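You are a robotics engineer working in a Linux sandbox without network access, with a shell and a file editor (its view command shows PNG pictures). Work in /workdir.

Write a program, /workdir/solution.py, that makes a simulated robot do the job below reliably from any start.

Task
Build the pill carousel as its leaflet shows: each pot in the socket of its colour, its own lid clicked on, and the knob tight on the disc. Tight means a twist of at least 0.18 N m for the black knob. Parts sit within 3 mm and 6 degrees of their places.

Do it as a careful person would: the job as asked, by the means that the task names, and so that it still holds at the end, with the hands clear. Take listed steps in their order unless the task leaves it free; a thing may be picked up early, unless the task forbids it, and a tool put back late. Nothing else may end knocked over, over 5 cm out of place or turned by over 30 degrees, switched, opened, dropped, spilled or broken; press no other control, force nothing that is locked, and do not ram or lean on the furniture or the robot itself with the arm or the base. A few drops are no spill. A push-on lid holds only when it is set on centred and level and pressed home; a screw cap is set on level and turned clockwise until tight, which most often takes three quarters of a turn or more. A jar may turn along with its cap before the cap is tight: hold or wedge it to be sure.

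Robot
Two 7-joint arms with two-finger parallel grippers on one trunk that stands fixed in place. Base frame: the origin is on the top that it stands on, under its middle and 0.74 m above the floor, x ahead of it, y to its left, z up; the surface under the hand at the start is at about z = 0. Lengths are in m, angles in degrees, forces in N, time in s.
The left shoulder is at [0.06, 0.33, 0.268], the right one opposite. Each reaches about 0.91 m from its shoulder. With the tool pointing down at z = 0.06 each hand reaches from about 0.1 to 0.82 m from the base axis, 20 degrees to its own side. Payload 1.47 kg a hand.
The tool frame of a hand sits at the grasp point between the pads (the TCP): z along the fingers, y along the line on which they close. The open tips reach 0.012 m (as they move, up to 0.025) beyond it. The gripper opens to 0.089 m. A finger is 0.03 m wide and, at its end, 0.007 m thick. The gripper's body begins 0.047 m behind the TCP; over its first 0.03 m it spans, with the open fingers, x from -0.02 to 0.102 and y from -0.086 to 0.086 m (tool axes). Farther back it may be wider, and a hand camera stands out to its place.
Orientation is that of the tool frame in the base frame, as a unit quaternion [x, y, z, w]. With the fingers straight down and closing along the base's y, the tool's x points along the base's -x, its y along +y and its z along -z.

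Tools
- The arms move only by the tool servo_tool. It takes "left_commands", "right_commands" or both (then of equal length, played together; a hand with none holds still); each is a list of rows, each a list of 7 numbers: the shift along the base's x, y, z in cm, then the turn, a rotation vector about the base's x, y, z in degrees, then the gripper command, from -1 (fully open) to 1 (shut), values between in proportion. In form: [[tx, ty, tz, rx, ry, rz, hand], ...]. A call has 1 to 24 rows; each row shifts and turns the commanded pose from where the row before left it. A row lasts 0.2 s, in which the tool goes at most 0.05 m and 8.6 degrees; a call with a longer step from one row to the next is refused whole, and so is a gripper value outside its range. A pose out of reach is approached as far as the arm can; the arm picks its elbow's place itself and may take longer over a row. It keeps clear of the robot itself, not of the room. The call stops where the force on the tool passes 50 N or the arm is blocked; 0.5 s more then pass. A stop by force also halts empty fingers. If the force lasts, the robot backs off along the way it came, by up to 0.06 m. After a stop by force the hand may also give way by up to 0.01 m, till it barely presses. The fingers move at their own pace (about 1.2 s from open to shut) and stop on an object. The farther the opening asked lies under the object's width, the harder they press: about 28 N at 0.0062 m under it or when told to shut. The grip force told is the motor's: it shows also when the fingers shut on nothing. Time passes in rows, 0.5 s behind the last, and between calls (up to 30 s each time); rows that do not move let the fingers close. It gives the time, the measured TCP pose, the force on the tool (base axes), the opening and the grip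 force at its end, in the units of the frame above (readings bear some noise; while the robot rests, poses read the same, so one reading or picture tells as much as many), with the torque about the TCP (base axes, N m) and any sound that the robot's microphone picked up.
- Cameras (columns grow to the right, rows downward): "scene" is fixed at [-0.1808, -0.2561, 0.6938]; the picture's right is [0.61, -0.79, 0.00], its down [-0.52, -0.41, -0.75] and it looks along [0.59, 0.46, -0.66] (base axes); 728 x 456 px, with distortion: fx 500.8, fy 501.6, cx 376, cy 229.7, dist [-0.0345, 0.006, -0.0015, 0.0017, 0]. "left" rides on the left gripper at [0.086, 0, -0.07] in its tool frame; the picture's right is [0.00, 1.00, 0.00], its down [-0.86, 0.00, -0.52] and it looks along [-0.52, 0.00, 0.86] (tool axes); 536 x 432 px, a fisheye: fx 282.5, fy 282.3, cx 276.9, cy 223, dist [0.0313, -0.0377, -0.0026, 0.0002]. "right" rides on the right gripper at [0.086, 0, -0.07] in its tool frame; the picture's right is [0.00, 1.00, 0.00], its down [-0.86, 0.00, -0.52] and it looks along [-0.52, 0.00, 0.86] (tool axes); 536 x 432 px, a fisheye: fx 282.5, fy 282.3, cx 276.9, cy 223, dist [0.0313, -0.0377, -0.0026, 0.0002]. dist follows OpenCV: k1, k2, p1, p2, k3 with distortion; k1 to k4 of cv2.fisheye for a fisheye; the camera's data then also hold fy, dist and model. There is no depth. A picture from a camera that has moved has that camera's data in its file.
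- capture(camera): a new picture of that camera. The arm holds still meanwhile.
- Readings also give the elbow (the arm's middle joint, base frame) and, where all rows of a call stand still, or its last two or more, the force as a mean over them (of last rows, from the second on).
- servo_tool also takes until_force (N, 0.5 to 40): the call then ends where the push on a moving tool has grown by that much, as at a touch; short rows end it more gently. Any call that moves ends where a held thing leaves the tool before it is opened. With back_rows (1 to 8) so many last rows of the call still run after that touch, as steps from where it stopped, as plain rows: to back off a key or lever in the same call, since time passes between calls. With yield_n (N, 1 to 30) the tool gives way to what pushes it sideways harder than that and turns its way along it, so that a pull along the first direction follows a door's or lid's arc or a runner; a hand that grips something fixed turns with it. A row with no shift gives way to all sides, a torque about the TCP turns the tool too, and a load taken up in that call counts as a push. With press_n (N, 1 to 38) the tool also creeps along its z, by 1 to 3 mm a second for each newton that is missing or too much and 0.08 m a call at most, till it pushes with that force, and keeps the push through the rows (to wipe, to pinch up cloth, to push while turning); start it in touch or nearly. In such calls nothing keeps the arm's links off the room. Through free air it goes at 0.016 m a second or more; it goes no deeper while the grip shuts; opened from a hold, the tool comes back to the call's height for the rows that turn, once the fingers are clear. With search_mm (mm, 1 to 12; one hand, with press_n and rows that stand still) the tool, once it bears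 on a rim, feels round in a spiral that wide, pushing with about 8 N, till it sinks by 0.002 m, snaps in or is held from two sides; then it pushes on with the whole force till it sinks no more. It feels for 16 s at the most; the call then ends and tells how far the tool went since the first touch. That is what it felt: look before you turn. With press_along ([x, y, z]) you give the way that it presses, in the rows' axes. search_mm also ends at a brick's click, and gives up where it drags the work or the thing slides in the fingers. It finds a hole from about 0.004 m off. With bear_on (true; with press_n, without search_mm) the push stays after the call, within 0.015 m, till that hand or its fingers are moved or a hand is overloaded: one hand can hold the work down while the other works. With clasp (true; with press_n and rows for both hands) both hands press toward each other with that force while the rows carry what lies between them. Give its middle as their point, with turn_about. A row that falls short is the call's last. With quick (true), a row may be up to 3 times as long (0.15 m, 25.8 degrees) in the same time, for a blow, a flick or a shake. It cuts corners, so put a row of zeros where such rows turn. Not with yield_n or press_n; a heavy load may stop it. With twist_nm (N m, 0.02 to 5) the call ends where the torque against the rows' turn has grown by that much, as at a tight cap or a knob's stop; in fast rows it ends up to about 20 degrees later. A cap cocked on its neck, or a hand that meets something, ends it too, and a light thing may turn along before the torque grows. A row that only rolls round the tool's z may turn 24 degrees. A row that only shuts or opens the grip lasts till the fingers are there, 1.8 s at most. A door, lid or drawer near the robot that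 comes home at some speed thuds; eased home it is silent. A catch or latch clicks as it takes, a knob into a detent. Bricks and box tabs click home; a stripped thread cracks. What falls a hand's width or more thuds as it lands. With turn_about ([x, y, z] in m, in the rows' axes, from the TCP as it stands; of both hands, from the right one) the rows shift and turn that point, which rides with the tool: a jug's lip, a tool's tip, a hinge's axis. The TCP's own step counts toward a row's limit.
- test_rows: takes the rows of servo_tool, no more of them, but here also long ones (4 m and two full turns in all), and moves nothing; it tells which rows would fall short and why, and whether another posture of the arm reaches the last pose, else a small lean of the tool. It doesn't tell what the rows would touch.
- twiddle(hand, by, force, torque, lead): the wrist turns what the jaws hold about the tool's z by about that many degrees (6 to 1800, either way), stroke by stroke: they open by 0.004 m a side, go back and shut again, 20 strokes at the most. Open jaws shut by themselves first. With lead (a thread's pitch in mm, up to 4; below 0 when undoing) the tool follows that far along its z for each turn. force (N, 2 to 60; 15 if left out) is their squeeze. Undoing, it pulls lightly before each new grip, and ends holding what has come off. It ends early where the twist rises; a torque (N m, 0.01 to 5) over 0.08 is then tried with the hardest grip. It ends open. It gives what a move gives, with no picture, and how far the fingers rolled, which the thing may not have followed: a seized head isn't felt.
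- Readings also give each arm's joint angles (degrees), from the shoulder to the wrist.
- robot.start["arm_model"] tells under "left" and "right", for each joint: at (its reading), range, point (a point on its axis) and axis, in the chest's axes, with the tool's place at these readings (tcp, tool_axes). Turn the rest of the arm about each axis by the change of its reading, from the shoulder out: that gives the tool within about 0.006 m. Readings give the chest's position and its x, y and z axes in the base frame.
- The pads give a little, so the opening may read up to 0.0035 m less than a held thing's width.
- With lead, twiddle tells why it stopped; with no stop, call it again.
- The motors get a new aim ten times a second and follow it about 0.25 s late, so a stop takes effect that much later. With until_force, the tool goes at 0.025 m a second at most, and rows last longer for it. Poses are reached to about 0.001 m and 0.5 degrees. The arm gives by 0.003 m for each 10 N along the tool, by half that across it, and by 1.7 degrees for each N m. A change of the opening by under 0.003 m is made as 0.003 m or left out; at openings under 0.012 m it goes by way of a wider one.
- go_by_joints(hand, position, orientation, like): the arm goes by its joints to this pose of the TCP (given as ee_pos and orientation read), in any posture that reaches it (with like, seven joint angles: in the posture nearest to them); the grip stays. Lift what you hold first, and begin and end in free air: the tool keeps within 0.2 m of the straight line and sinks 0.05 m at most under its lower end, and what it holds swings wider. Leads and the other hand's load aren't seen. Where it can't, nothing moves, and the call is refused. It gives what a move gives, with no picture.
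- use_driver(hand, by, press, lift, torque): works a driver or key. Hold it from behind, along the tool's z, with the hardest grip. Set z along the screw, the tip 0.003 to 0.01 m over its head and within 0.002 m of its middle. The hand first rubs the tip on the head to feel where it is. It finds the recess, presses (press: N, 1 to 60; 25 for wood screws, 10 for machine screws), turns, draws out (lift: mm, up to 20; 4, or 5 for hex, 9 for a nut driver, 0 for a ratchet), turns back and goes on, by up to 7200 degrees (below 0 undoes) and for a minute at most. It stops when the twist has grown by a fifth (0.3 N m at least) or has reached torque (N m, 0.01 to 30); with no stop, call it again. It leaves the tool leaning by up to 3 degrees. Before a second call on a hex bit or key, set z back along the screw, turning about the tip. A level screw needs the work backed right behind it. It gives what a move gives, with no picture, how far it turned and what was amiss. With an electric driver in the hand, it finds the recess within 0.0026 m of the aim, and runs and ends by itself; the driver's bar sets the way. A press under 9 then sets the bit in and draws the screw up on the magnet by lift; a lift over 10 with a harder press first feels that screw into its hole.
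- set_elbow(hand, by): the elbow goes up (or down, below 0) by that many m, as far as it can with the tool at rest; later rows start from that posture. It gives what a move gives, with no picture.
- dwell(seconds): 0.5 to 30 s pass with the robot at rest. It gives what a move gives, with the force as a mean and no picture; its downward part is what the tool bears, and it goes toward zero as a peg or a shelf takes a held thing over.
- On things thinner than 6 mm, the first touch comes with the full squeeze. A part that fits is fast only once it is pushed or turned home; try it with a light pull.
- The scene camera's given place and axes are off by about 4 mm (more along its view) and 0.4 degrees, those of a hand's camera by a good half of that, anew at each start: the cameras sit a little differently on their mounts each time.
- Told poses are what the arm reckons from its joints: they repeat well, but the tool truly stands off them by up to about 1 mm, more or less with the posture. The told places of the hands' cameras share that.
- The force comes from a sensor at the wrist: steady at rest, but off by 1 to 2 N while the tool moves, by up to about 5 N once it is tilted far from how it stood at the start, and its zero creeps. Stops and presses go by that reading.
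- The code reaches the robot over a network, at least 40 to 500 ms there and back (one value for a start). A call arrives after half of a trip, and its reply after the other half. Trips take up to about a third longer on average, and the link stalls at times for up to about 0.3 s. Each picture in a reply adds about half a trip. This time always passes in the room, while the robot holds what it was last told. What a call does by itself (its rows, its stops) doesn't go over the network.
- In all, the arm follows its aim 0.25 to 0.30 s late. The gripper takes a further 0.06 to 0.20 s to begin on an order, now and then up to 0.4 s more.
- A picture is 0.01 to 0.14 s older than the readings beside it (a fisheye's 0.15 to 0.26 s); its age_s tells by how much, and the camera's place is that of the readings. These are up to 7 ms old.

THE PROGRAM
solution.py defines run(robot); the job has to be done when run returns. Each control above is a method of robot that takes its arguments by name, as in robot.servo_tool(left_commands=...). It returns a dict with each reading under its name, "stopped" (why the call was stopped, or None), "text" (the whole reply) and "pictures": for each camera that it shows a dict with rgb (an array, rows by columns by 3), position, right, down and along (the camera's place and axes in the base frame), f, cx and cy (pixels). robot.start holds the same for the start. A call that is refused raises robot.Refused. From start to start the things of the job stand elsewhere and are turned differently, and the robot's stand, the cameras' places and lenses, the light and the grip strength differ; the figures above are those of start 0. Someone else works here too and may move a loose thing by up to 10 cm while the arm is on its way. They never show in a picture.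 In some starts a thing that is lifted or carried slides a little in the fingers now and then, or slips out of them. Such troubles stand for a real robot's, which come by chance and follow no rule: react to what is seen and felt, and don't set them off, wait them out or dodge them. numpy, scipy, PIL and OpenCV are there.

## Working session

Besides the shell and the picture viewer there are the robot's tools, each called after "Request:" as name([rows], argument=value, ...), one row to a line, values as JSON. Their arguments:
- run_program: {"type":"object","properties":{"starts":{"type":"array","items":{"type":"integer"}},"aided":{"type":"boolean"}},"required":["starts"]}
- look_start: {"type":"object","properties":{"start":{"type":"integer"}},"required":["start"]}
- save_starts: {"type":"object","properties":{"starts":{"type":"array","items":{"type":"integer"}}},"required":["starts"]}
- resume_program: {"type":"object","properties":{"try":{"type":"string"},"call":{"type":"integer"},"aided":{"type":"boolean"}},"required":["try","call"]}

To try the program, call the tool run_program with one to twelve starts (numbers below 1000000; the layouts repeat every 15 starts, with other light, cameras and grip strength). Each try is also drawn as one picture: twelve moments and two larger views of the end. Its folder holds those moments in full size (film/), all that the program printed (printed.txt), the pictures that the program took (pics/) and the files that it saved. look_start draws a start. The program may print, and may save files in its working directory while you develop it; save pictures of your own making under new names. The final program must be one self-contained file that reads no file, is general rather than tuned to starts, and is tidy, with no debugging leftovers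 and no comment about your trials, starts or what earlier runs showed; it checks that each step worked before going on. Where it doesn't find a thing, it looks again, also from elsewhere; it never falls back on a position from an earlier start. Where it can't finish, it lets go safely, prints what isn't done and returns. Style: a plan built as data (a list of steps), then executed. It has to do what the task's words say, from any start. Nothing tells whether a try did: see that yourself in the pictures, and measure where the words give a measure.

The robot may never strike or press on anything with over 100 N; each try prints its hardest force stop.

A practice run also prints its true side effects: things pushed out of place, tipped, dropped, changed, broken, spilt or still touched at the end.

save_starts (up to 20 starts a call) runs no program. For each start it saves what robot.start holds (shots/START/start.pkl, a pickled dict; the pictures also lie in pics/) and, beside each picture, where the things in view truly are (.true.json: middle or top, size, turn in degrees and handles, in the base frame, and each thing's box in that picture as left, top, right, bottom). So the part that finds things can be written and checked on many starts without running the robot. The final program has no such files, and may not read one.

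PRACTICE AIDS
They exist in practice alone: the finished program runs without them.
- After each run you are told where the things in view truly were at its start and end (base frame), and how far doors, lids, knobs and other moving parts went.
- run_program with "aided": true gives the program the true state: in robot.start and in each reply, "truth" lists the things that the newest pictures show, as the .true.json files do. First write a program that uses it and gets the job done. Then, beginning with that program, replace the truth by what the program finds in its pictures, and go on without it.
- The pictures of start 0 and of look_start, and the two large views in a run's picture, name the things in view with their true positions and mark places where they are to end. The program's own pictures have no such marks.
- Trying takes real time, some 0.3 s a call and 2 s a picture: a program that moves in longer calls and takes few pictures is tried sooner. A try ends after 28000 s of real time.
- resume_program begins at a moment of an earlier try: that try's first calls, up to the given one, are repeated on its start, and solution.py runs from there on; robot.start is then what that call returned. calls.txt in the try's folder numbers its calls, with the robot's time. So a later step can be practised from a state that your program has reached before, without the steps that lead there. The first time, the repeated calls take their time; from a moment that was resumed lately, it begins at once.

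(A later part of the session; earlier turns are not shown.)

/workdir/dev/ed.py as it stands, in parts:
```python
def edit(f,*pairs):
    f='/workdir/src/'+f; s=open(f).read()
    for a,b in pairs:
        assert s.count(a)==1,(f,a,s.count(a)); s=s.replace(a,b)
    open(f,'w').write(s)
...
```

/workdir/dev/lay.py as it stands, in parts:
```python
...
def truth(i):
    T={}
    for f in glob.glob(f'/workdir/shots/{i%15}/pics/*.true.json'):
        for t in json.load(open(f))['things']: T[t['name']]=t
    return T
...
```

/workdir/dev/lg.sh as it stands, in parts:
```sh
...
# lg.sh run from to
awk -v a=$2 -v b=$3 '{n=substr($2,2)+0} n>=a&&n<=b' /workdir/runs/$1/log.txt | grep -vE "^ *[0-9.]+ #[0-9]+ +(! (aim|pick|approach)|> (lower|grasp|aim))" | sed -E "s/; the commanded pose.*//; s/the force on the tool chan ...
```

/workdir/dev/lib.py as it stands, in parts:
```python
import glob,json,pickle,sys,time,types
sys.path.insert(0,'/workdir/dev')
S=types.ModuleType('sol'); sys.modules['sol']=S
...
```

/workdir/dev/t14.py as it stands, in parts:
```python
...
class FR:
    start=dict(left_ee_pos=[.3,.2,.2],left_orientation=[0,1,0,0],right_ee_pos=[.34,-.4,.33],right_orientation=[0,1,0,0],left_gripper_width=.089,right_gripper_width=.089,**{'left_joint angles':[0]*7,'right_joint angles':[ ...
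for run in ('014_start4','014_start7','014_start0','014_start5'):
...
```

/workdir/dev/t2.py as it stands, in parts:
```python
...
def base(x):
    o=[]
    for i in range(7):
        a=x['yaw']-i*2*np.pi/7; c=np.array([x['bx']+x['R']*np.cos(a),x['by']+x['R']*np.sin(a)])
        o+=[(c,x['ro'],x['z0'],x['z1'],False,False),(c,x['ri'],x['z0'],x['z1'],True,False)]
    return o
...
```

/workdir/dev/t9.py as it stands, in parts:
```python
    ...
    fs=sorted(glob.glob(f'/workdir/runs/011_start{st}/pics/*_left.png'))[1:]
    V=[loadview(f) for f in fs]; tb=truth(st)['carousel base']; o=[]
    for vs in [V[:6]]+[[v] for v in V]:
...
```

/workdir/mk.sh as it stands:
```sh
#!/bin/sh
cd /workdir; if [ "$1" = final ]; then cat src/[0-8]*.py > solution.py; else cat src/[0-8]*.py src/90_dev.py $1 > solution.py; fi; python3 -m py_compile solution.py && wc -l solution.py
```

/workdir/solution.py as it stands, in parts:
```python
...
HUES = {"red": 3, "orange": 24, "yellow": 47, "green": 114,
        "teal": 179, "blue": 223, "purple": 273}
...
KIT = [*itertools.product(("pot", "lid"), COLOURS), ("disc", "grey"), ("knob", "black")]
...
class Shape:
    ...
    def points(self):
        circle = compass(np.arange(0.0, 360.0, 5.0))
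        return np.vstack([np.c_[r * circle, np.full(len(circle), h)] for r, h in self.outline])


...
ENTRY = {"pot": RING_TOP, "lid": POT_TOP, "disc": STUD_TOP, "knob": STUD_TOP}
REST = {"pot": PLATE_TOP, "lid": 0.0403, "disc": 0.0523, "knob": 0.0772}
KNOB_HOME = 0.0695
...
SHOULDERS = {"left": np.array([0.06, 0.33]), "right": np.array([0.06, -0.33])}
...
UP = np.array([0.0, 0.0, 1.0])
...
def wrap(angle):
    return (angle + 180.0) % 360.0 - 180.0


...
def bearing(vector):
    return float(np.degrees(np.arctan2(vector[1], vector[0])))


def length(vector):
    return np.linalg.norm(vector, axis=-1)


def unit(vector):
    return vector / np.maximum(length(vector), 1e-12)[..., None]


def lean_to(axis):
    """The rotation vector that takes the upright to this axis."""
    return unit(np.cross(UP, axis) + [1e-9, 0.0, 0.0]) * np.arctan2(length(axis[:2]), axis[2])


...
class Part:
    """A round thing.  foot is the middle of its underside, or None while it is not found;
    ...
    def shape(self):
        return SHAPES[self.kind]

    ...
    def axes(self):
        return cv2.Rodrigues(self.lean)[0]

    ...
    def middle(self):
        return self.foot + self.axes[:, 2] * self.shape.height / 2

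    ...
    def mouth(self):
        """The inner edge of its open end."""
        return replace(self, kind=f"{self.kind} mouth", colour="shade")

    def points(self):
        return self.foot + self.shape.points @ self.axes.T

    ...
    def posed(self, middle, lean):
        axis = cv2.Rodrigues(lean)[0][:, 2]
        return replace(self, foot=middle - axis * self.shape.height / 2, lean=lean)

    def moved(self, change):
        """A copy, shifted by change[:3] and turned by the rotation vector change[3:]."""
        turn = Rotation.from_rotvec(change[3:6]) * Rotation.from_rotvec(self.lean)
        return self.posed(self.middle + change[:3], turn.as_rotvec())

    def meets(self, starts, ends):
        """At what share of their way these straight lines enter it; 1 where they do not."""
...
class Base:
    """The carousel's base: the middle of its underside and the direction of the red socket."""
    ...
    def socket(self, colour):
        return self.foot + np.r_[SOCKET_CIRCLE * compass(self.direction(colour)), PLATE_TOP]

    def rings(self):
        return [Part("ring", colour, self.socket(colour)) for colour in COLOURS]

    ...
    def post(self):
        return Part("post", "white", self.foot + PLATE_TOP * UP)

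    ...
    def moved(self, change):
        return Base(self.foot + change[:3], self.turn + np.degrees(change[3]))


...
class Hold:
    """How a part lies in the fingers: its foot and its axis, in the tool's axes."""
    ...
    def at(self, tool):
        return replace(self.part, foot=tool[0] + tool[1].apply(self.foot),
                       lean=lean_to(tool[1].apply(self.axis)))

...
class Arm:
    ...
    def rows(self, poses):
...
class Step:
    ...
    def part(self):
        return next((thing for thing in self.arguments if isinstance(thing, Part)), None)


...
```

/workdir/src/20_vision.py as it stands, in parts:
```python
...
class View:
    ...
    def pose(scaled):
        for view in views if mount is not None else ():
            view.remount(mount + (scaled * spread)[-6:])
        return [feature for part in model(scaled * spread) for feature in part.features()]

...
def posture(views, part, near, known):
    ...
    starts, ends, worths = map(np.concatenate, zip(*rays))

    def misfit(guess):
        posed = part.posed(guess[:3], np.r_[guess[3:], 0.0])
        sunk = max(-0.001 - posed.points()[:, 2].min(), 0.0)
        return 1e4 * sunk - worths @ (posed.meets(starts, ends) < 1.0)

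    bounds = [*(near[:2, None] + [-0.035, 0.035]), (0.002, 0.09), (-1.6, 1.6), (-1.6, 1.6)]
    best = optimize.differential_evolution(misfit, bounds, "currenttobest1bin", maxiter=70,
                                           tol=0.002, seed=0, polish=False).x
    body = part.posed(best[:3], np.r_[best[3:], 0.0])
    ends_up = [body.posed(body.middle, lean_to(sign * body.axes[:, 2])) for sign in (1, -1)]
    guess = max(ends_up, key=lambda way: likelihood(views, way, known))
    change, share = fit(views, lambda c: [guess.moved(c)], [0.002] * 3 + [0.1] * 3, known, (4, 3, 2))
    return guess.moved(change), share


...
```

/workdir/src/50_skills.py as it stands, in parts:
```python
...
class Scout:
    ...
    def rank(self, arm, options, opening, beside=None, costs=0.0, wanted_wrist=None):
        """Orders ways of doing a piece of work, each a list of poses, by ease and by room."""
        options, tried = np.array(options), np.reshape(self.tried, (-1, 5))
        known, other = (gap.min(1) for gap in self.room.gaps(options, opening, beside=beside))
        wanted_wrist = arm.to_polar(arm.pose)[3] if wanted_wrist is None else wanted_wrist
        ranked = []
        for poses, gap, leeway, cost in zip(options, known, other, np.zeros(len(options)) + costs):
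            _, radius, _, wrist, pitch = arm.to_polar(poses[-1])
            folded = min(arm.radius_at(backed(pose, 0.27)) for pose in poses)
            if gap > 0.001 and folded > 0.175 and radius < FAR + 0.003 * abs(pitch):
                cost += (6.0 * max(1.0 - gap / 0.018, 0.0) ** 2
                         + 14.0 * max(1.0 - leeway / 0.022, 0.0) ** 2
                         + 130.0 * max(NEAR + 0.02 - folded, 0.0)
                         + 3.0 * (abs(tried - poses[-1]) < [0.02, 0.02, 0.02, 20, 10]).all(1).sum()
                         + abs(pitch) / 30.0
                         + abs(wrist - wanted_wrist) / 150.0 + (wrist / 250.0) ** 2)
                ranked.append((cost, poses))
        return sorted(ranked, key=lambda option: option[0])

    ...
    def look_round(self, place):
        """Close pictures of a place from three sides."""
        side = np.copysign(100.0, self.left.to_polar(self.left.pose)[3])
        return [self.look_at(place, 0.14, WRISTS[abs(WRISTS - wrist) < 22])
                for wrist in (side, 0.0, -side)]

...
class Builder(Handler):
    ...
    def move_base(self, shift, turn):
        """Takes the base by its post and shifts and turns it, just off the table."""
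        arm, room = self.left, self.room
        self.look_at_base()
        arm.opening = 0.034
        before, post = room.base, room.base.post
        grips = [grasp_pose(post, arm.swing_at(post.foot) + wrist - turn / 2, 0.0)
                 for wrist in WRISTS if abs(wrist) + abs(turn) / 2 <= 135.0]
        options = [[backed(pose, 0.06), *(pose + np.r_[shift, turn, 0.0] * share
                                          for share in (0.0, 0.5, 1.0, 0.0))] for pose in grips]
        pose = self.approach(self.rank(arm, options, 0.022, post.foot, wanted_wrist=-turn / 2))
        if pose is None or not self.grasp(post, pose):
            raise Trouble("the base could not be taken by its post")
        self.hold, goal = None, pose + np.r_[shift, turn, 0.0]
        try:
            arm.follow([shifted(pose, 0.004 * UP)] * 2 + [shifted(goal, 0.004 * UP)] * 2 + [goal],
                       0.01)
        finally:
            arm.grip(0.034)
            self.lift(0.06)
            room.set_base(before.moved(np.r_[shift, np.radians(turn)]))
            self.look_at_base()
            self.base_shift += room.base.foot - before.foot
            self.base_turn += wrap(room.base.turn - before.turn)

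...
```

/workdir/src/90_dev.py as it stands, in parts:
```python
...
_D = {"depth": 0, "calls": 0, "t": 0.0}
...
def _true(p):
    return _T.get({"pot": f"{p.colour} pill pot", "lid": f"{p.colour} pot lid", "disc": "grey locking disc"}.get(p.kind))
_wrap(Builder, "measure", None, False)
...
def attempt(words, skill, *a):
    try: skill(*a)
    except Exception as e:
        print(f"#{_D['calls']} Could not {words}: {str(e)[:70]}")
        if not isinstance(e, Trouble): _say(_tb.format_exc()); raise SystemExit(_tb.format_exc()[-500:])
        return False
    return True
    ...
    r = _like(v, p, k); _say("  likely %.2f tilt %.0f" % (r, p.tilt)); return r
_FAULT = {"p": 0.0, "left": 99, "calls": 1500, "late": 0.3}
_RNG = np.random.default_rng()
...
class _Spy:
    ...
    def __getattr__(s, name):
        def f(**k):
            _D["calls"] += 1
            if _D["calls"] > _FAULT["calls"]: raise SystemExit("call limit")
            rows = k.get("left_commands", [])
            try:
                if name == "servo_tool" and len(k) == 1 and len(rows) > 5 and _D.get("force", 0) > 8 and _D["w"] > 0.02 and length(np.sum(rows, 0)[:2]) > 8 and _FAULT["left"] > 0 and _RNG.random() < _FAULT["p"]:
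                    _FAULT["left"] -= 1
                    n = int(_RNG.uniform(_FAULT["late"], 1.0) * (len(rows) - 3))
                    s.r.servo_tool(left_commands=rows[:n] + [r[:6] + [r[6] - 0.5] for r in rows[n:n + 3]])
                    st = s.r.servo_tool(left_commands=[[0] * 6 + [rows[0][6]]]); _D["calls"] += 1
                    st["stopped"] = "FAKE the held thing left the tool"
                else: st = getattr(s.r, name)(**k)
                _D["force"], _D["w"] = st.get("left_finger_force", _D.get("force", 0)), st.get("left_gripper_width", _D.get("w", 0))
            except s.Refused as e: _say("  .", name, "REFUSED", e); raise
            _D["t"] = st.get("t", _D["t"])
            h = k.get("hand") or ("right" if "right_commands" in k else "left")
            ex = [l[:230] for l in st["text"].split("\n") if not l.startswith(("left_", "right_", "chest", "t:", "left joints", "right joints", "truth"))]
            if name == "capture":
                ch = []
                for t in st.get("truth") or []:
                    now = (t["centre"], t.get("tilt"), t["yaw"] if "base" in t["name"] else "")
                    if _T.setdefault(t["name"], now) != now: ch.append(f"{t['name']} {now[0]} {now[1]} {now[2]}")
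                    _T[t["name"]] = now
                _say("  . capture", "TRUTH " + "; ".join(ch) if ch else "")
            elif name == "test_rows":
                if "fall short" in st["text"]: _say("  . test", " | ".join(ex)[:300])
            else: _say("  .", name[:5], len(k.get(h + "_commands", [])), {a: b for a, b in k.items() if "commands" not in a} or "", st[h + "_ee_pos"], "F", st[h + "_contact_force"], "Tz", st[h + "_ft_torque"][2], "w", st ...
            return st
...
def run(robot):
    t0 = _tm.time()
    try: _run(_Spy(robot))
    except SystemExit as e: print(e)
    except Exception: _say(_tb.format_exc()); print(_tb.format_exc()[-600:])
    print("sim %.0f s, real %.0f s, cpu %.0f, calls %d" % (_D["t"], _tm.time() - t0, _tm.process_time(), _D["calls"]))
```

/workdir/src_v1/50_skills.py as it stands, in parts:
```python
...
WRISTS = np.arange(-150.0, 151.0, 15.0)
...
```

```bash
cd /workdir/dev && python3 - <<'E'
from ed import *
edit('20_vision.py',('''bounds, "currenttobest1bin", maxiter=70,
                                           tol=0.002, seed=0, polish=False).x''','''bounds, strategy="currenttobest1bin",
                                           maxiter=70, tol=0.002, seed=0, polish=False).x'''))
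edit('50_skills.py',('folded > 0.175','folded > 0.165'),
('''wrist - turn / 2, 0.0)
                 for wrist in WRISTS if abs(wrist) + abs(turn) / 2 <= 135.0]''','''wrist - turn / 2, pitch)
                 for wrist in WRISTS[abs(WRISTS) <= 135.0 - abs(turn) / 2] for pitch in (0.0, -8.0)]'''),
('''self.rank(arm, options, 0.022, post.foot, wanted_wrist=-turn / 2))''','''self.rank(arm, options, 0.022, post.foot,
                                       [abs(pose[4]) for pose in grips], -turn / 2))'''))
edit('90_dev.py',('''        if not isinstance(e, Trouble)''','''        _D["fails"] = _D.get("fails", 0) + ("left the tool" not in str(e))
        if _D["fails"] > _FAULT["fails"]: raise SystemExit("too many failures")
        if not isinstance(e, Trouble)'''),('"late": 0.3}','"late": 0.3, "fails": 7}'))
E
cat > mock.py <<'E'
"""Kinematic stand-in for the robot, to shake out errors in the logic."""
import sys,os,importlib.util,numpy as np,cv2
sys.path.insert(0,'/workdir/dev'); from lay import truth
os.makedirs('/tmp/mock%s'%sys.argv[1],exist_ok=True); os.chdir('/tmp/mock%s'%sys.argv[1])
spec=importlib.util.spec_from_file_location('sol','/workdir/solution.py'); S=importlib.util.module_from_spec(spec); sys.modules['sol']=S; spec.loader.exec_module(S)
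from sol import *
R0=np.array([[0,1,0],[-0.8563,0,-0.5165],[-0.5165,0,0.8563]]).T
px=np.dstack(np.meshgrid(np.arange(536),np.arange(432))); fl=(px-[276.9,223])/282.5; an=length(fl)[...,None]; RAY=np.dstack([unit(fl)*np.sin(an),np.cos(an)])
rng=np.random.default_rng(int(sys.argv[1]))
class Mock:
    class Refused(Exception): pass
    def __init__(s,L,pslip,psnap):
        T=truth(L); s.pslip,s.psnap=pslip,psnap; s.t=0.0
        s.base=Base(np.r_[T['carousel base']['centre'][:2],0],T['carousel base']['yaw']+90); s.parts=[]
        for k,c in KIT:
            n={'pot':f'{c} pill pot','lid':f'{c} pot lid','disc':'grey locking disc'}.get(k)
            s.parts.append(Part(k,c,np.r_[T[n]['centre'][:2] if n in T else ([0.05,0.66] if k=='knob' else [0.25,-0.14]),0.0]))
        s.tool={'left':(np.array([.1858,.71,.289]),Rotation.from_quat([0,1,0,0])),'right':(np.array([.387,.061,.289]),Rotation.from_quat([0,1,0,0]))}
        s.w={'left':.0888,'right':.0888}; s.held={'left':None,'right':None}; s.tz=0; s.clicked=[]; s.start=s.reply()
    def place(s,p): return np.r_[(s.base.socket(p.colour) if p.colour in HUES else s.base.foot)[:2],REST[p.kind]]
    def reply(s,stopped=None,text=''):
        s.t+=1; d=dict(t=s.t,stopped=stopped,text=text+'\n'+(stopped or ''))
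        for h,(p,r) in s.tool.items():
            wr=wrap(bearing(r.as_matrix()[:,1])+90-bearing(p[:2]-SHOULDERS[h]))*(1 if h=='left' else -1)
            d.update({h+'_ee_pos':p.round(4).tolist(),h+'_orientation':r.as_quat().tolist(),h+'_contact_force':[0,0,0],h+'_ft_torque':[0,0,s.tz],h+'_gripper_width':round(s.w[h],4),h+'_finger_force':25.0*bool(s.held[h]),h+'_joint angles':[0]*6+[wr],h+'_elbow':[0,0,.5]})
        return d
    def test_rows(s,**k): return s.reply()
    def settle(s,p,wild=False):
        if wild: p.lean=lean_to(unit(rng.normal(size=3)+[0,0,.3])) if p.kind!='disc' else np.zeros(3)
        if length((p.foot-s.place(p))[:2])<0.003 and p.tilt<8: p.foot,p.lean=s.place(p),np.zeros(3); return
        m=p.middle; a=p.axes[:,2]
        while length((m-s.base.foot)[:2])<0.112+p.shape.radius or any(o is not p and length((o.middle-m)[:2])<o.shape.radius+p.shape.radius+0.008 for o in s.parts): m=m+rng.normal(size=3)*0.01
        a=UP if p.tilt<45 else -UP if p.tilt>120 else unit(a*[1,1,0])
        q=p.posed(np.r_[m[:2],p.shape.height/2 if a[2] else p.shape.radius],lean_to(a)); p.foot,p.lean=q.foot,q.lean
    def servo_tool(s,until_force=None,press_n=None,**k):
        h='left' if 'left_commands' in k else 'right'; rows=np.array(k[h+'_commands']); text=''
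        assert len(rows)<=24 and length(rows[:,:3]).max()<=5 and length(rows[:,3:6]).max()<=8.6,rows
        for row in rows:
            want=(1-row[6])/2*0.0888; H=s.held[h]
            if H and want>s.w[h]:
                s.held[h]=None; s.tz=0
                if H.part.kind!='post' and not (H.part.kind=='knob' and abs(H.part.foot[2]-KNOB_HOME)<0.001): s.settle(H.part)
            if not s.held[h]:
                p,r=s.tool[h]; before=s.w[h]; s.w[h]=want
                for q in s.parts[::-1]+[s.base.post]:
                    m=r.inv().apply(q.middle-p); a=r.inv().apply(q.axes[:,2]); a=unit(a*([0,1,0] if abs(a[1])>.7 else [1,0,1])); H=Hold(q,m*[1,0,1]-a*q.shape.height/2,a)
                    if want<H.width<before and abs(m[0])<.025 and abs(m[1])<.012 and -0.01<m[2]<.038: s.held[h]=H; s.w[h]=H.width; break
            for _ in range(6):
                p,r=s.tool[h]; d=Rotation.from_rotvec(row[3:6]/6,degrees=True); s.tool[h]=(p+row[:3]/600,d*r); H=s.held[h]
                if H and H.part.kind=='post':
                    on=[q for q in s.parts if length(q.foot-s.place(q))<0.003]; s.base=s.base.moved(np.r_[row[:2]/600,0,np.radians(row[5]/6)])
                    for q in on: q.foot=s.place(q)
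                elif H:
                    q=H.at(s.tool[h]); H.part.foot,H.part.lean=q.foot,q.lean
                    if H.part in s.clicked: s.parts[s.parts.index(H.part)-7].foot=q.foot-[0,0,0.0283]
                    if q.kind=='knob' and abs(q.foot[2]-KNOB_HOME)<0.001: s.tz-=row[5]/20
                    floor=REST[q.kind] if length((q.foot-s.place(q))[:2])<0.002 else ENTRY[q.kind] if length((q.foot-s.place(q))[:2])<0.02 else 0
                    if until_force and row[2]<0 and q.points()[:,2].min()<floor: return s.reply('as much as was asked')
                elif until_force and s.w[h]<0.02 and any(length((q.middle-p)[:2])<.01 and q.points()[:,2].max()>p[2]-.0255 for q in s.parts): return s.reply('as much as was asked')
            if H and H.part.kind!='post' and length(row[:2])>1 and rng.random()<s.pslip:
                s.held[h]=None; s.w[h]=want; s.settle(H.part,True); print('   mock: slip',H.part,H.part.middle.round(3),round(H.part.tilt)); return s.reply('the held thing left the tool')
        if press_n and press_n>20:
            lid=min(s.parts[7:14],key=lambda q:length(q.middle-s.tool[h][0]))
            if lid not in s.clicked: s.clicked.append(lid); text='heard: snap'*(rng.random()<s.psnap)
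        return s.reply(text=text)
    def twiddle(s,**k):
        p,r=s.tool['left']; s.tool['left']=(p+(KNOB_HOME-s.parts[-1].foot[2])*UP,r); s.parts[-1].foot[2]=KNOB_HOME; return s.reply('twist rose')
    def capture(s,camera):
        p,r=s.tool[camera]; A=r.as_matrix()@R0; c=p+r.apply([.086,0,-.07]); D=RAY@A.T; im=np.full((432,536,3),140.,np.float32); Z=np.ones((432,536))
        for q in [s.base.plate,s.base.post,*s.base.rings(),*s.parts]:
            sel=D@unit(q.middle-c)>np.cos(min(1.5,1.3*np.hypot(q.shape.radius,q.shape.height/2)/length(q.middle-c)))
            if not sel.any(): continue
            q.shape.__dict__['radius']-=0.0007; t=q.meets(c,c+D[sel]*1.5); q.shape.__dict__['radius']+=0.0007
            loc=(c+D[sel]*1.5*t[:,None]-q.foot)@q.axes; rr=length(loc[:,:2]); hit=t<Z[sel]
            col=cv2.cvtColor(np.float32([[[HUES[q.colour],.75,170]]]),cv2.COLOR_HSV2RGB)[0,0] if q.colour in HUES else np.full(3,{'white':210.,'grey':80.,'black':35.}[q.colour])
            col=np.tile(col,(len(t),1))
            if q.kind=='ring': col[rr<.0185]=200
            if q.kind in('pot','lid','knob'): m=q.mouth.shape.outline[0]; col[(rr<m[0])&(abs(loc[:,2]-m[1])<1e-4)]*=.45
            im[sel]=np.where(hit[:,None],col,im[sel]); Z[sel]=np.minimum(Z[sel],t)
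        im=np.clip(cv2.GaussianBlur(im,(0,0),.6)+rng.normal(size=im.shape)*1.5,0,255).astype(np.uint8)
        d=s.reply(); d['pictures']={camera:dict(rgb=im,position=c,right=A[:,0],down=A[:,1],along=A[:,2],f=282.5,fy=282.5,cx=276.9,cy=223,dist=[0,0,0,0])}; return d
M=Mock(int(sys.argv[1]),float(sys.argv[2]),float(sys.argv[3])); S.run(M)
print([ (str(p),(p.foot-M.place(p)).round(3)) for p in M.parts if length(p.foot-M.place(p))>0.001])
E
cd .. && ./mk.sh && cd dev && (OMP_NUM_THREADS=1 timeout 550 python3 mock.py 2 0.03 0.7 > /tmp/m2.txt 2>&1 & OMP_NUM_THREADS=1 timeout 550 python3 mock.py 5 0.05 0.7 > /tmp/m5.txt 2>&1; wait; cut -c1-300 /tmp/m2.txt /tmp/m5.txt)
```

```text
1835 solution.py
   mock: slip orange pot [0.428 0.418 0.018] 90
#54 Could not put the orange pot in its socket: the held thing left the tool
   mock: slip red pot [0.401 0.268 0.018] 90
#104 Could not put the red pot in its socket: the held thing left the tool
   mock: slip red pot [0.387 0.263 0.018] 90
#126 Could not put the red pot in its socket: the held thing left the tool
   mock: slip yellow pot [0.348 0.496 0.018] 90
#164 Could not put the yellow pot in its socket: the held thing left the tool
   mock: slip yellow pot [0.4   0.407 0.018] 0
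#200 Could not put the yellow pot in its socket: the held thing left the tool
   mock: slip teal pot [0.176 0.521 0.018] 0
#238 Could not put the teal pot in its socket: the held thing left the tool
   mock: slip green pot [-0.007  0.43   0.018] 90
#300 Could not put the green pot in its socket: the held thing left the tool
   mock: slip green pot [0.06  0.573 0.018] 90
#360 Could not put the green pot in its socket: the held thing left the tool
   mock: slip red pot [0.294 0.175 0.018] 180
#385 Could not put the red pot in its socket: the held thing left the tool
   mock: slip teal lid [0.4   0.287 0.021] 90
#542 Could not click the teal lid on: the held thing left the tool
   mock: slip teal lid [0.433 0.184 0.021] 90
#566 Could not click the teal lid on: the held thing left the tool
   mock: slip red lid [0.393 0.405 0.006] 0
#662 Could not click the red lid on: the held thing left the tool
   mock: slip grey disc [0.169 0.588 0.002] 0
#793 Could not put the disc on the post: the held thing left the tool
   mock: slip grey disc [0.241 0.616 0.002] 0
#817 Could not put the disc on the post: the held thing left the tool
   mock: slip black knob [0.137 0.35  0.01 ] 0
#878 Could not set the knob on the stud: the held thing left the tool
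#929 Could not set the knob on the stud: the black knob does not go into its place
   mock: slip black knob [0.406 0.399 0.016] 90
#961 Could not set the knob on the stud: the held thing left the tool
   mock: slip black knob [0.337 0.542 0.01 ] 0
#985 Could not set the knob on the stud: the held thing left the tool
   mock: slip black knob [0.255 0.208 0.01 ] 0
#1017 Could not set the knob on the stud: the held thing left the tool
   mock: slip black knob [0.391 0.252 0.01 ] 0
#1040 Could not set the knob on the stud: the held thing left the tool
Not done: set the knob on the stud; screw the knob tight
sim 1058 s, real 84 s, cpu 84, calls 1057
[('black knob', array([ 0.115, -0.084, -0.077]))]
   mock: slip red pot [0.459 0.601 0.018] 90
#41 Could not put the red pot in its socket: the held thing left the tool
   mock: slip red pot [0.47  0.604 0.018] 0
#63 Could not put the red pot in its socket: the held thing left the tool
   mock: slip green pot [0.494 0.511 0.018] 90
#113 Could not put the green pot in its socket: the held thing left the tool
   mock: slip green pot [0.461 0.325 0.018] 180
#179 Could not put the green pot in its socket: the held thing left the tool
   mock: slip teal pot [0.279 0.388 0.018] 0
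#203 Could not put the teal pot in its socket: the held thing left the tool
   mock: slip blue pot [0.435 0.433 0.018] 90
#240 Could not put the blue pot in its socket: the held thing left the tool
   mock: slip blue pot [0.53  0.482 0.018] 90
#265 Could not put the blue pot in its socket: the held thing left the tool
   mock: slip green pot [0.535 0.349 0.018] 90
#340 Could not put the green pot in its socket: the held thing left the tool
   mock: slip blue lid [0.189 0.13  0.021] 90
#493 Could not click the blue lid on: the held thing left the tool
   mock: slip blue lid [ 0.275 -0.026  0.006] 0
#517 Could not click the blue lid on: the held thing left the tool
   mock: slip purple lid [0.441 0.066 0.021] 90
#541 Could not click the purple lid on: the held thing left the tool
#585 Could not recover: the purple lid is nowhere to be seen
   mock: slip red lid [0.365 0.41  0.021] 90
#650 Could not click the red lid on: the held thing left the tool
   mock: slip red lid [0.387 0.372 0.006] 0
#700 Could not click the red lid on: the held thing left the tool
   mock: slip black knob [0.204 0.504 0.016] 90
#877 Could not set the knob on the stud: the held thing left the tool
   mock: slip black knob [0.245 0.147 0.016] 90
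#915 Could not set the knob on the stud: the held thing left the tool
   mock: slip black knob [0.26  0.088 0.016] 90
#939 Could not set the knob on the stud: the held thing left the tool
   mock: slip black knob [0.203 0.22  0.016] 90
#981 Could not set the knob on the stud: the held thing left the tool
   mock: slip black knob [0.287 0.095 0.016] 90
#1004 Could not set the knob on the stud: the held thing left the tool
   mock: slip black knob [0.219 0.232 0.01 ] 0
#1091 Could not set the knob on the stud: the held thing left the tool
Not done: set the knob on the stud; screw the knob tight
sim 1108 s, real 93 s, cpu 92, calls 1107
[('black knob', array([-0.131, -0.008, -0.077]))]
```

```bash
cd /workdir && ls && wc -l src/*.py && cat src/10_head.py src/15_things.py
```

```text
__pycache__
dev
mk.sh
pics
runs
shots
solution.py
src
src_v1
start0
v
  124 src/10_head.py
  235 src/15_things.py
  329 src/20_vision.py
  178 src/30_room.py
  182 src/40_arm.py
  599 src/50_skills.py
   85 src/60_plan.py
  103 src/90_dev.py
 1835 total
"""Builds the pill carousel: pots into their sockets, lids clicked on, disc, knob.

The hand cameras find the parts and measure them, on the table and in the fingers,
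by fitting their outlines.  The plan is a list of steps; each step checks its result
by touch, sound or sight and is tried again when that check fails.

Lengths are in m and angles in degrees.  A pose of a hand is the array
[x, y, z, heading, pitch]: heading is the compass direction of the hand's camera side,
and pitch raises that side by a turn about the line on which the fingers close.
"""
import contextlib
import itertools
from dataclasses import dataclass, field, replace
from functools import cached_property, lru_cache

import cv2
import numpy as np
from scipy import ndimage, optimize
from scipy.spatial.transform import Rotation

# ---------------------------------------------------------------- the kit and the robot

HUES = {"red": 3, "orange": 24, "yellow": 47, "green": 114,
        "teal": 179, "blue": 223, "purple": 273}
COLOURS = list(HUES)  # clockwise round the carousel
KIT = [*itertools.product(("pot", "lid"), COLOURS), ("disc", "grey"), ("knob", "black")]


@dataclass(frozen=True)
class Shape:
    """A round part: its outline as circles (radius, height), how wide it is where it is
    gripped, and how high over its foot the fingertips then are."""
    outline: tuple
    height: float = 0.0
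    grip_width: float = 0.0
    tip_height: float = 0.0

    @cached_property
    def radius(self):
        return max(r for r, _ in self.outline)

    @cached_property
    def points(self):
        circle = compass(np.arange(0.0, 360.0, 5.0))
        return np.vstack([np.c_[r * circle, np.full(len(circle), h)] for r, h in self.outline])


SHAPES = {
    "pot": Shape(((0.0175, 0.0), (0.0179, 0.0345), (0.0175, 0.036)), 0.036, 0.035, 0.0165),
    "lid": Shape(((0.0211, 0.0), (0.0211, 0.0105), (0.0208, 0.0115)), 0.0115, 0.042, 0.002),
    "disc": Shape(((0.0559, 0.0), (0.056, 0.0045)), 0.0045, 0.024, 0.006),
    "knob": Shape(((0.0156, 0.0), (0.0162, 0.002), (0.0162, 0.019), (0.0145, 0.021)),
                  0.021, 0.0317, 0.003),
    "pot mouth": Shape(((0.015, 0.036),)),
    "lid mouth": Shape(((0.0183, 0.0),)),
    "knob mouth": Shape(((0.0045, 0.0),)),
    "ring": Shape(((0.02115, 0.0), (0.0214, 0.0125)), 0.0125),
    "plate": Shape(((0.1052, 0.012),), 0.012),
    "post": Shape(((0.009, 0.0), (0.009, 0.04), (0.004, 0.07)), 0.07, 0.018, 0.026),
}
PLATE_RADIUS, PLATE_TOP = 0.106, 0.012
SOCKET_CIRCLE = 0.066
RING_TOP, POT_TOP, LID_TOP, STUD_TOP = 0.024, 0.048, 0.052, 0.082
# Height of a part's foot where it first meets its place, and where it rests when set on.
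ENTRY = {"pot": RING_TOP, "lid": POT_TOP, "disc": STUD_TOP, "knob": STUD_TOP}
REST = {"pot": PLATE_TOP, "lid": 0.0403, "disc": 0.0523, "knob": 0.0772}
KNOB_HOME = 0.0695
THREAD_PITCH_MM = 1.25
TIGHT = 0.25  # N m; the task asks for at least 0.18

SHOULDERS = {"left": np.array([0.06, 0.33]), "right": np.array([0.06, -0.33])}
# The robot's own columns, flanges, plugs and camera pole as upright posts: x, y, radius, top.
FIXTURES = [post for x, y in SHOULDERS.values() for post in
            ((x, y, 0.048, 0.31), (x, y, 0.063, 0.014), (x - 0.07, y, 0.03, 0.06))] + [
    (0.0, 0.0, 0.05, 0.1), (0.042, 0.0, 0.036, 0.1), (-0.03, 0.0, 0.04, 1.0), (-0.09, 0.0, 0.04, 1.0)]
WORK_MIDDLE, WORK_RADIUS = np.array([0.25, 0.26]), 0.58  # the parts lie within this circle
CORNER = WORK_MIDDLE - WORK_RADIUS
CELL = 0.01  # of the map of the other things on the table
SMALL, TALLEST = 0.065, 0.28  # the heights that such a thing is taken to have at least and at most
OPEN = 0.089
NEAR, FAR = 0.2, 0.7  # easy reach from the shoulder with the fingers straight down
WRISTS = np.arange(-150.0, 151.0, 15.0)  # headings, counted from straight out from the shoulder
PITCHES = np.arange(-30.0, 61.0)
UP = np.array([0.0, 0.0, 1.0])


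class Trouble(Exception):
    """A step did not go as meant."""


def wrap(angle):
    return (angle + 180.0) % 360.0 - 180.0


def compass(angle):
    angle = np.radians(angle)
    return np.stack([np.cos(angle), np.sin(angle)], axis=-1)


def bearing(vector):
    return float(np.degrees(np.arctan2(vector[1], vector[0])))


def length(vector):
    return np.linalg.norm(vector, axis=-1)


def unit(vector):
    return vector / np.maximum(length(vector), 1e-12)[..., None]


def lean_to(axis):
    """The rotation vector that takes the upright to this axis."""
    return unit(np.cross(UP, axis) + [1e-9, 0.0, 0.0]) * np.arctan2(length(axis[:2]), axis[2])


def attitude(pose):
    """The tool's axes at a pose, or at each of many."""
    return Rotation.from_euler("ZXY", np.insert(pose[..., 3:], 1, 180.0, axis=-1), degrees=True)


def shifted(pose, shift):
    return np.r_[pose[:3] + shift, pose[3:]]



# ---------------------------------------------------------------- the shapes of things

@dataclass(eq=False)
class Part:
    """A round thing.  foot is the middle of its underside, or None while it is not found;
    lean is the rotation vector that takes it from upright to how it lies."""
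    kind: str
    colour: str
    foot: np.ndarray = None
    lean: np.ndarray = field(default_factory=lambda: np.zeros(3))

    def __str__(self):
        return f"{self.colour} {self.kind}"

    @property
    def shape(self):
        return SHAPES[self.kind]

    @property
    def axes(self):
        return cv2.Rodrigues(self.lean)[0]

    @property
    def middle(self):
        return self.foot + self.axes[:, 2] * self.shape.height / 2

    @property
    def tilt(self):
        return float(np.degrees(np.arccos(np.clip(self.axes[2, 2], -1.0, 1.0))))

    @property
    def lying(self):
        return self.kind != "disc" and abs(self.tilt - 90.0) < 35.0

    @property
    def mouth(self):
        """The inner edge of its open end."""
        return replace(self, kind=f"{self.kind} mouth", colour="shade")

    def points(self):
        return self.foot + self.shape.points @ self.axes.T

    def features(self):
        return [self, self.mouth] if self.kind == "pot" else [self]

    def posed(self, middle, lean):
        axis = cv2.Rodrigues(lean)[0][:, 2]
        return replace(self, foot=middle - axis * self.shape.height / 2, lean=lean)

    def moved(self, change):
        """A copy, shifted by change[:3] and turned by the rotation vector change[3:]."""
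        turn = Rotation.from_rotvec(change[3:6]) * Rotation.from_rotvec(self.lean)
        return self.posed(self.middle + change[:3], turn.as_rotvec())

    def meets(self, starts, ends):
        """At what share of their way these straight lines enter it; 1 where they do not."""
        axes = self.axes
        (x, y, z), (dx, dy, dz) = ((starts - self.foot) @ axes).T, ((ends - starts) @ axes).T
        flat = dx * dx + dy * dy + 1e-12
        nearest = -(x * dx + y * dy) / flat
        half = np.sqrt(np.maximum(
            nearest ** 2 - (x * x + y * y - (self.shape.radius + 0.0007) ** 2) / flat, 0.0))
        bottom, top = -z / (dz + 1e-12), (self.shape.height - z) / (dz + 1e-12)
        enter = np.maximum(np.minimum(bottom, top), np.maximum(nearest - half, 0.0))
        leave = np.minimum(np.maximum(bottom, top), np.minimum(nearest + half, 1.0))
        return np.where(leave > enter, enter, 1.0)


@dataclass(frozen=True, eq=False)
class Base:
    """The carousel's base: the middle of its underside and the direction of the red socket."""
    foot: np.ndarray
    turn: float

    def direction(self, colour):
        return self.turn - COLOURS.index(colour) * 360.0 / len(COLOURS)

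    def socket(self, colour):
        return self.foot + np.r_[SOCKET_CIRCLE * compass(self.direction(colour)), PLATE_TOP]

    def rings(self):
        return [Part("ring", colour, self.socket(colour)) for colour in COLOURS]

    @property
    def plate(self):
        return Part("plate", "white", self.foot)

    @property
    def post(self):
        return Part("post", "white", self.foot + PLATE_TOP * UP)

    def features(self):
        return [*self.rings(), self.plate]

    def moved(self, change):
        return Base(self.foot + change[:3], self.turn + np.degrees(change[3]))


def finger_reach(opening):
    """How far the fingertips stand beyond the TCP; they swing on links as they open."""
    return np.sqrt(0.055 ** 2 - (opening / 2 - 0.009) ** 2) - 0.0295


@lru_cache(maxsize=None)
def hand_blocks(opening_mm):
    """The hand as blocks, each a cloud of points along its edges, in the tool's axes."""
    half, tip = opening_mm / 2000.0, finger_reach(opening_mm / 1000.0)
    finger = [(tip, half, half + 0.007), (tip - 0.017, half, half + 0.007),
              (tip - 0.018, half, half + 0.012), (tip - 0.037, half, half + 0.013),
              (tip - 0.062, half + 0.003, half + 0.034), (-0.085, 0.015, 0.056 + 0.6 * half)]
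    pairs = [[(z, -0.016, 0.016, side * inner, side * outer) for z, inner, outer in ends]
             for side in (-1, 1) for ends in zip(finger, finger[1:])]
    pairs += [[(-0.075, -0.0375, 0.0375, -0.05, 0.05), (-0.15, -0.0375, 0.0375, -0.05, 0.05)],
              [(-0.06, 0.07, 0.118, -0.02, 0.02), (-0.1, 0.04, 0.118, -0.02, 0.02)]]
    blocks = []
    for ends in pairs:
        corners = np.array([[(x0, y0, z), (x1, y0, z), (x1, y1, z), (x0, y1, z)]
                            for z, x0, x1, y0, y1 in ends])
        rims = np.linspace(corners, np.roll(corners, 1, axis=1), 4, endpoint=False)
        levels = 2 + int(abs(ends[0][0] - ends[1][0]) / 0.012)
        blocks.append(np.linspace(rims[:, 0], rims[:, 1], levels).reshape(-1, 3))
    wrist = Shape(tuple((0.046, z) for z in np.arange(-0.15, -0.29, -0.025)), 0.0)
    return blocks + [wrist.points[::5]]


@dataclass(frozen=True, eq=False)
class Hold:
    """How a part lies in the fingers: its foot and its axis, in the tool's axes."""
    part: Part
    foot: np.ndarray
    axis: np.ndarray

    @classmethod
    def taking(cls, part, pose):
        """The hold that comes about when the fingers shut on a part and square it."""
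        back = attitude(pose).inv()
        axis = back.apply(part.axes[:, 2])
        axis = unit(axis * ([0, 1, 0] if abs(axis[1]) > 0.7 else [1, 0, 1]))
        middle = back.apply(part.middle - pose[:3]) * [1, 0, 1]
        return cls(part, middle - axis * part.shape.height / 2, axis)

    def at(self, tool):
        return replace(self.part, foot=tool[0] + tool[1].apply(self.foot),
                       lean=lean_to(tool[1].apply(self.axis)))

    def points(self):
        return replace(self.part, foot=self.foot, lean=lean_to(self.axis)).points()[::4]

    @property
    def width(self):
        return self.part.shape.height if abs(self.axis[1]) > 0.7 else self.part.shape.grip_width

    @property
    def pitch(self):
        """The hand's pitch at which the part is upright."""
        return bearing([-self.axis[2], self.axis[0]])

    def tilt(self, pitch):
        upright = compass(pitch) @ [-self.axis[2], self.axis[0]]
        return np.degrees(np.arccos(np.clip(upright, -1.0, 1.0)))

    @property
    def square(self):
        """Whether the part can be fitted from this hold."""
        return self.tilt(0.0) < 8.0 and abs(self.foot[0]) < 0.009

    def awkwardness(self, pitches):
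        """How ill each pitch suits setting the part down: best is that it comes to stand,
        next that it comes to lie on its side."""
        tilts = self.tilt(pitches)
        return abs(pitches) / 30.0 + np.where(tilts < 33.0, tilts / 5.0,
                                              10.0 + np.minimum(abs(tilts - 92.0) / 3.0, 20.0))

    def pose(self, foot, heading):
        """The hand's pose at which the part stands upright on that spot."""
        pose = np.r_[foot, heading, self.pitch]
        return shifted(pose, -attitude(pose).apply(self.foot))

    def landing(self, spot, heading, pitch):
        """The hand's pose at which the part, or else a fingertip, meets the table at a spot."""
        pose = np.r_[0.0, 0.0, 0.0, heading, pitch]
        middle = self.at((pose[:3], attitude(pose))).middle
        return shifted(pose, spot - [*middle[:2], hand_points(pose, self.width, self)[:, 2].min()])


def hand_points(poses, opening, hold=None):
    """The points of a hand, its load and the wrist joint that may hang under a slanting hand,
    at each of an array of poses."""
    body = np.vstack(hand_blocks(round(opening * 1000)) + ([hold.points()] if hold else []))
    flat = poses.reshape(-1, 5)
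    axes = attitude(flat).as_matrix()
    joint = -0.27 * axes[:, None, :, 2] - abs(axes[:, 2:, :1]) * np.c_[
        0.04 * compass(np.arange(0.0, 360.0, 45.0)), np.full(8, 0.12)]
    points = flat[:, None, :3] + np.hstack([body @ axes.transpose(0, 2, 1), joint])
    return points.reshape(*poses.shape[:-1], -1, 3)


def grasp_pose(part, heading, pitch, shallow=False, aside=0.0):
    """The hand's pose for a grip; slanting fingers take a low part with their lower corners."""
    shape, axis = part.shape, part.axes[:, 2]
    turn = attitude(np.r_[part.foot, heading, pitch])
    up = UP if part.lying else axis * np.sign(axis[2])
    slant = turn.apply([1.0, 0.0, 0.0]) @ up
    if part.lying:
        lowest = -0.005 if shallow else -0.012
        spare = -0.004 - lowest
    else:
        tips = shape.tip_height if abs(slant) < 0.1 else min(shape.tip_height, 0.006)
        tips += shallow * 0.25 * shape.height
        lowest, spare = tips - shape.height / 2, 0.25 * max(shape.height - tips, 0.01)
    corner = min(0.015, spare / max(abs(slant), 1e-6))
    tip = [aside + np.sign(slant) * (corner - 0.015), 0.0, finger_reach(shape.grip_width)]
    return np.r_[part.middle + (lowest + corner * abs(slant)) * up - turn.apply(tip), heading, pitch]


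def grasp_poses(part, swing, cramped):
    """All the poses in which to grip a part, with the fingers closing level across or along it."""
    axis, wrists = part.axes[:, 2], WRISTS
    if length(axis[:2]) > 0.15:
        turns = np.arange(0.0, 360.0, 90.0 if part.lying else 180.0)[:, None]
        wrists = wrap(bearing(axis) - swing + turns + np.array([-7, 0, 7]) / length(axis[:2]))
    manners = list(itertools.product((False, True), (0.0, -0.007, 0.007))) if cramped else [()]
    poses = []
    for heading in swing + wrists[abs(wrists) < 155.0]:
        own = np.clip(bearing([axis[2], -axis[:2] @ compass(heading)]), *PITCHES[[0, -1]]).round()
        poses += [grasp_pose(part, heading, pitch, *manner)
                  for pitch in sorted({own, 0, -15, -23, -30, 15, 30, 45, 60}) for manner in manners]
    return poses


def backed(pose, by):
    """A pose drawn back along the fingers."""
    return shifted(pose, attitude(pose).apply([0.0, 0.0, -by]))
```

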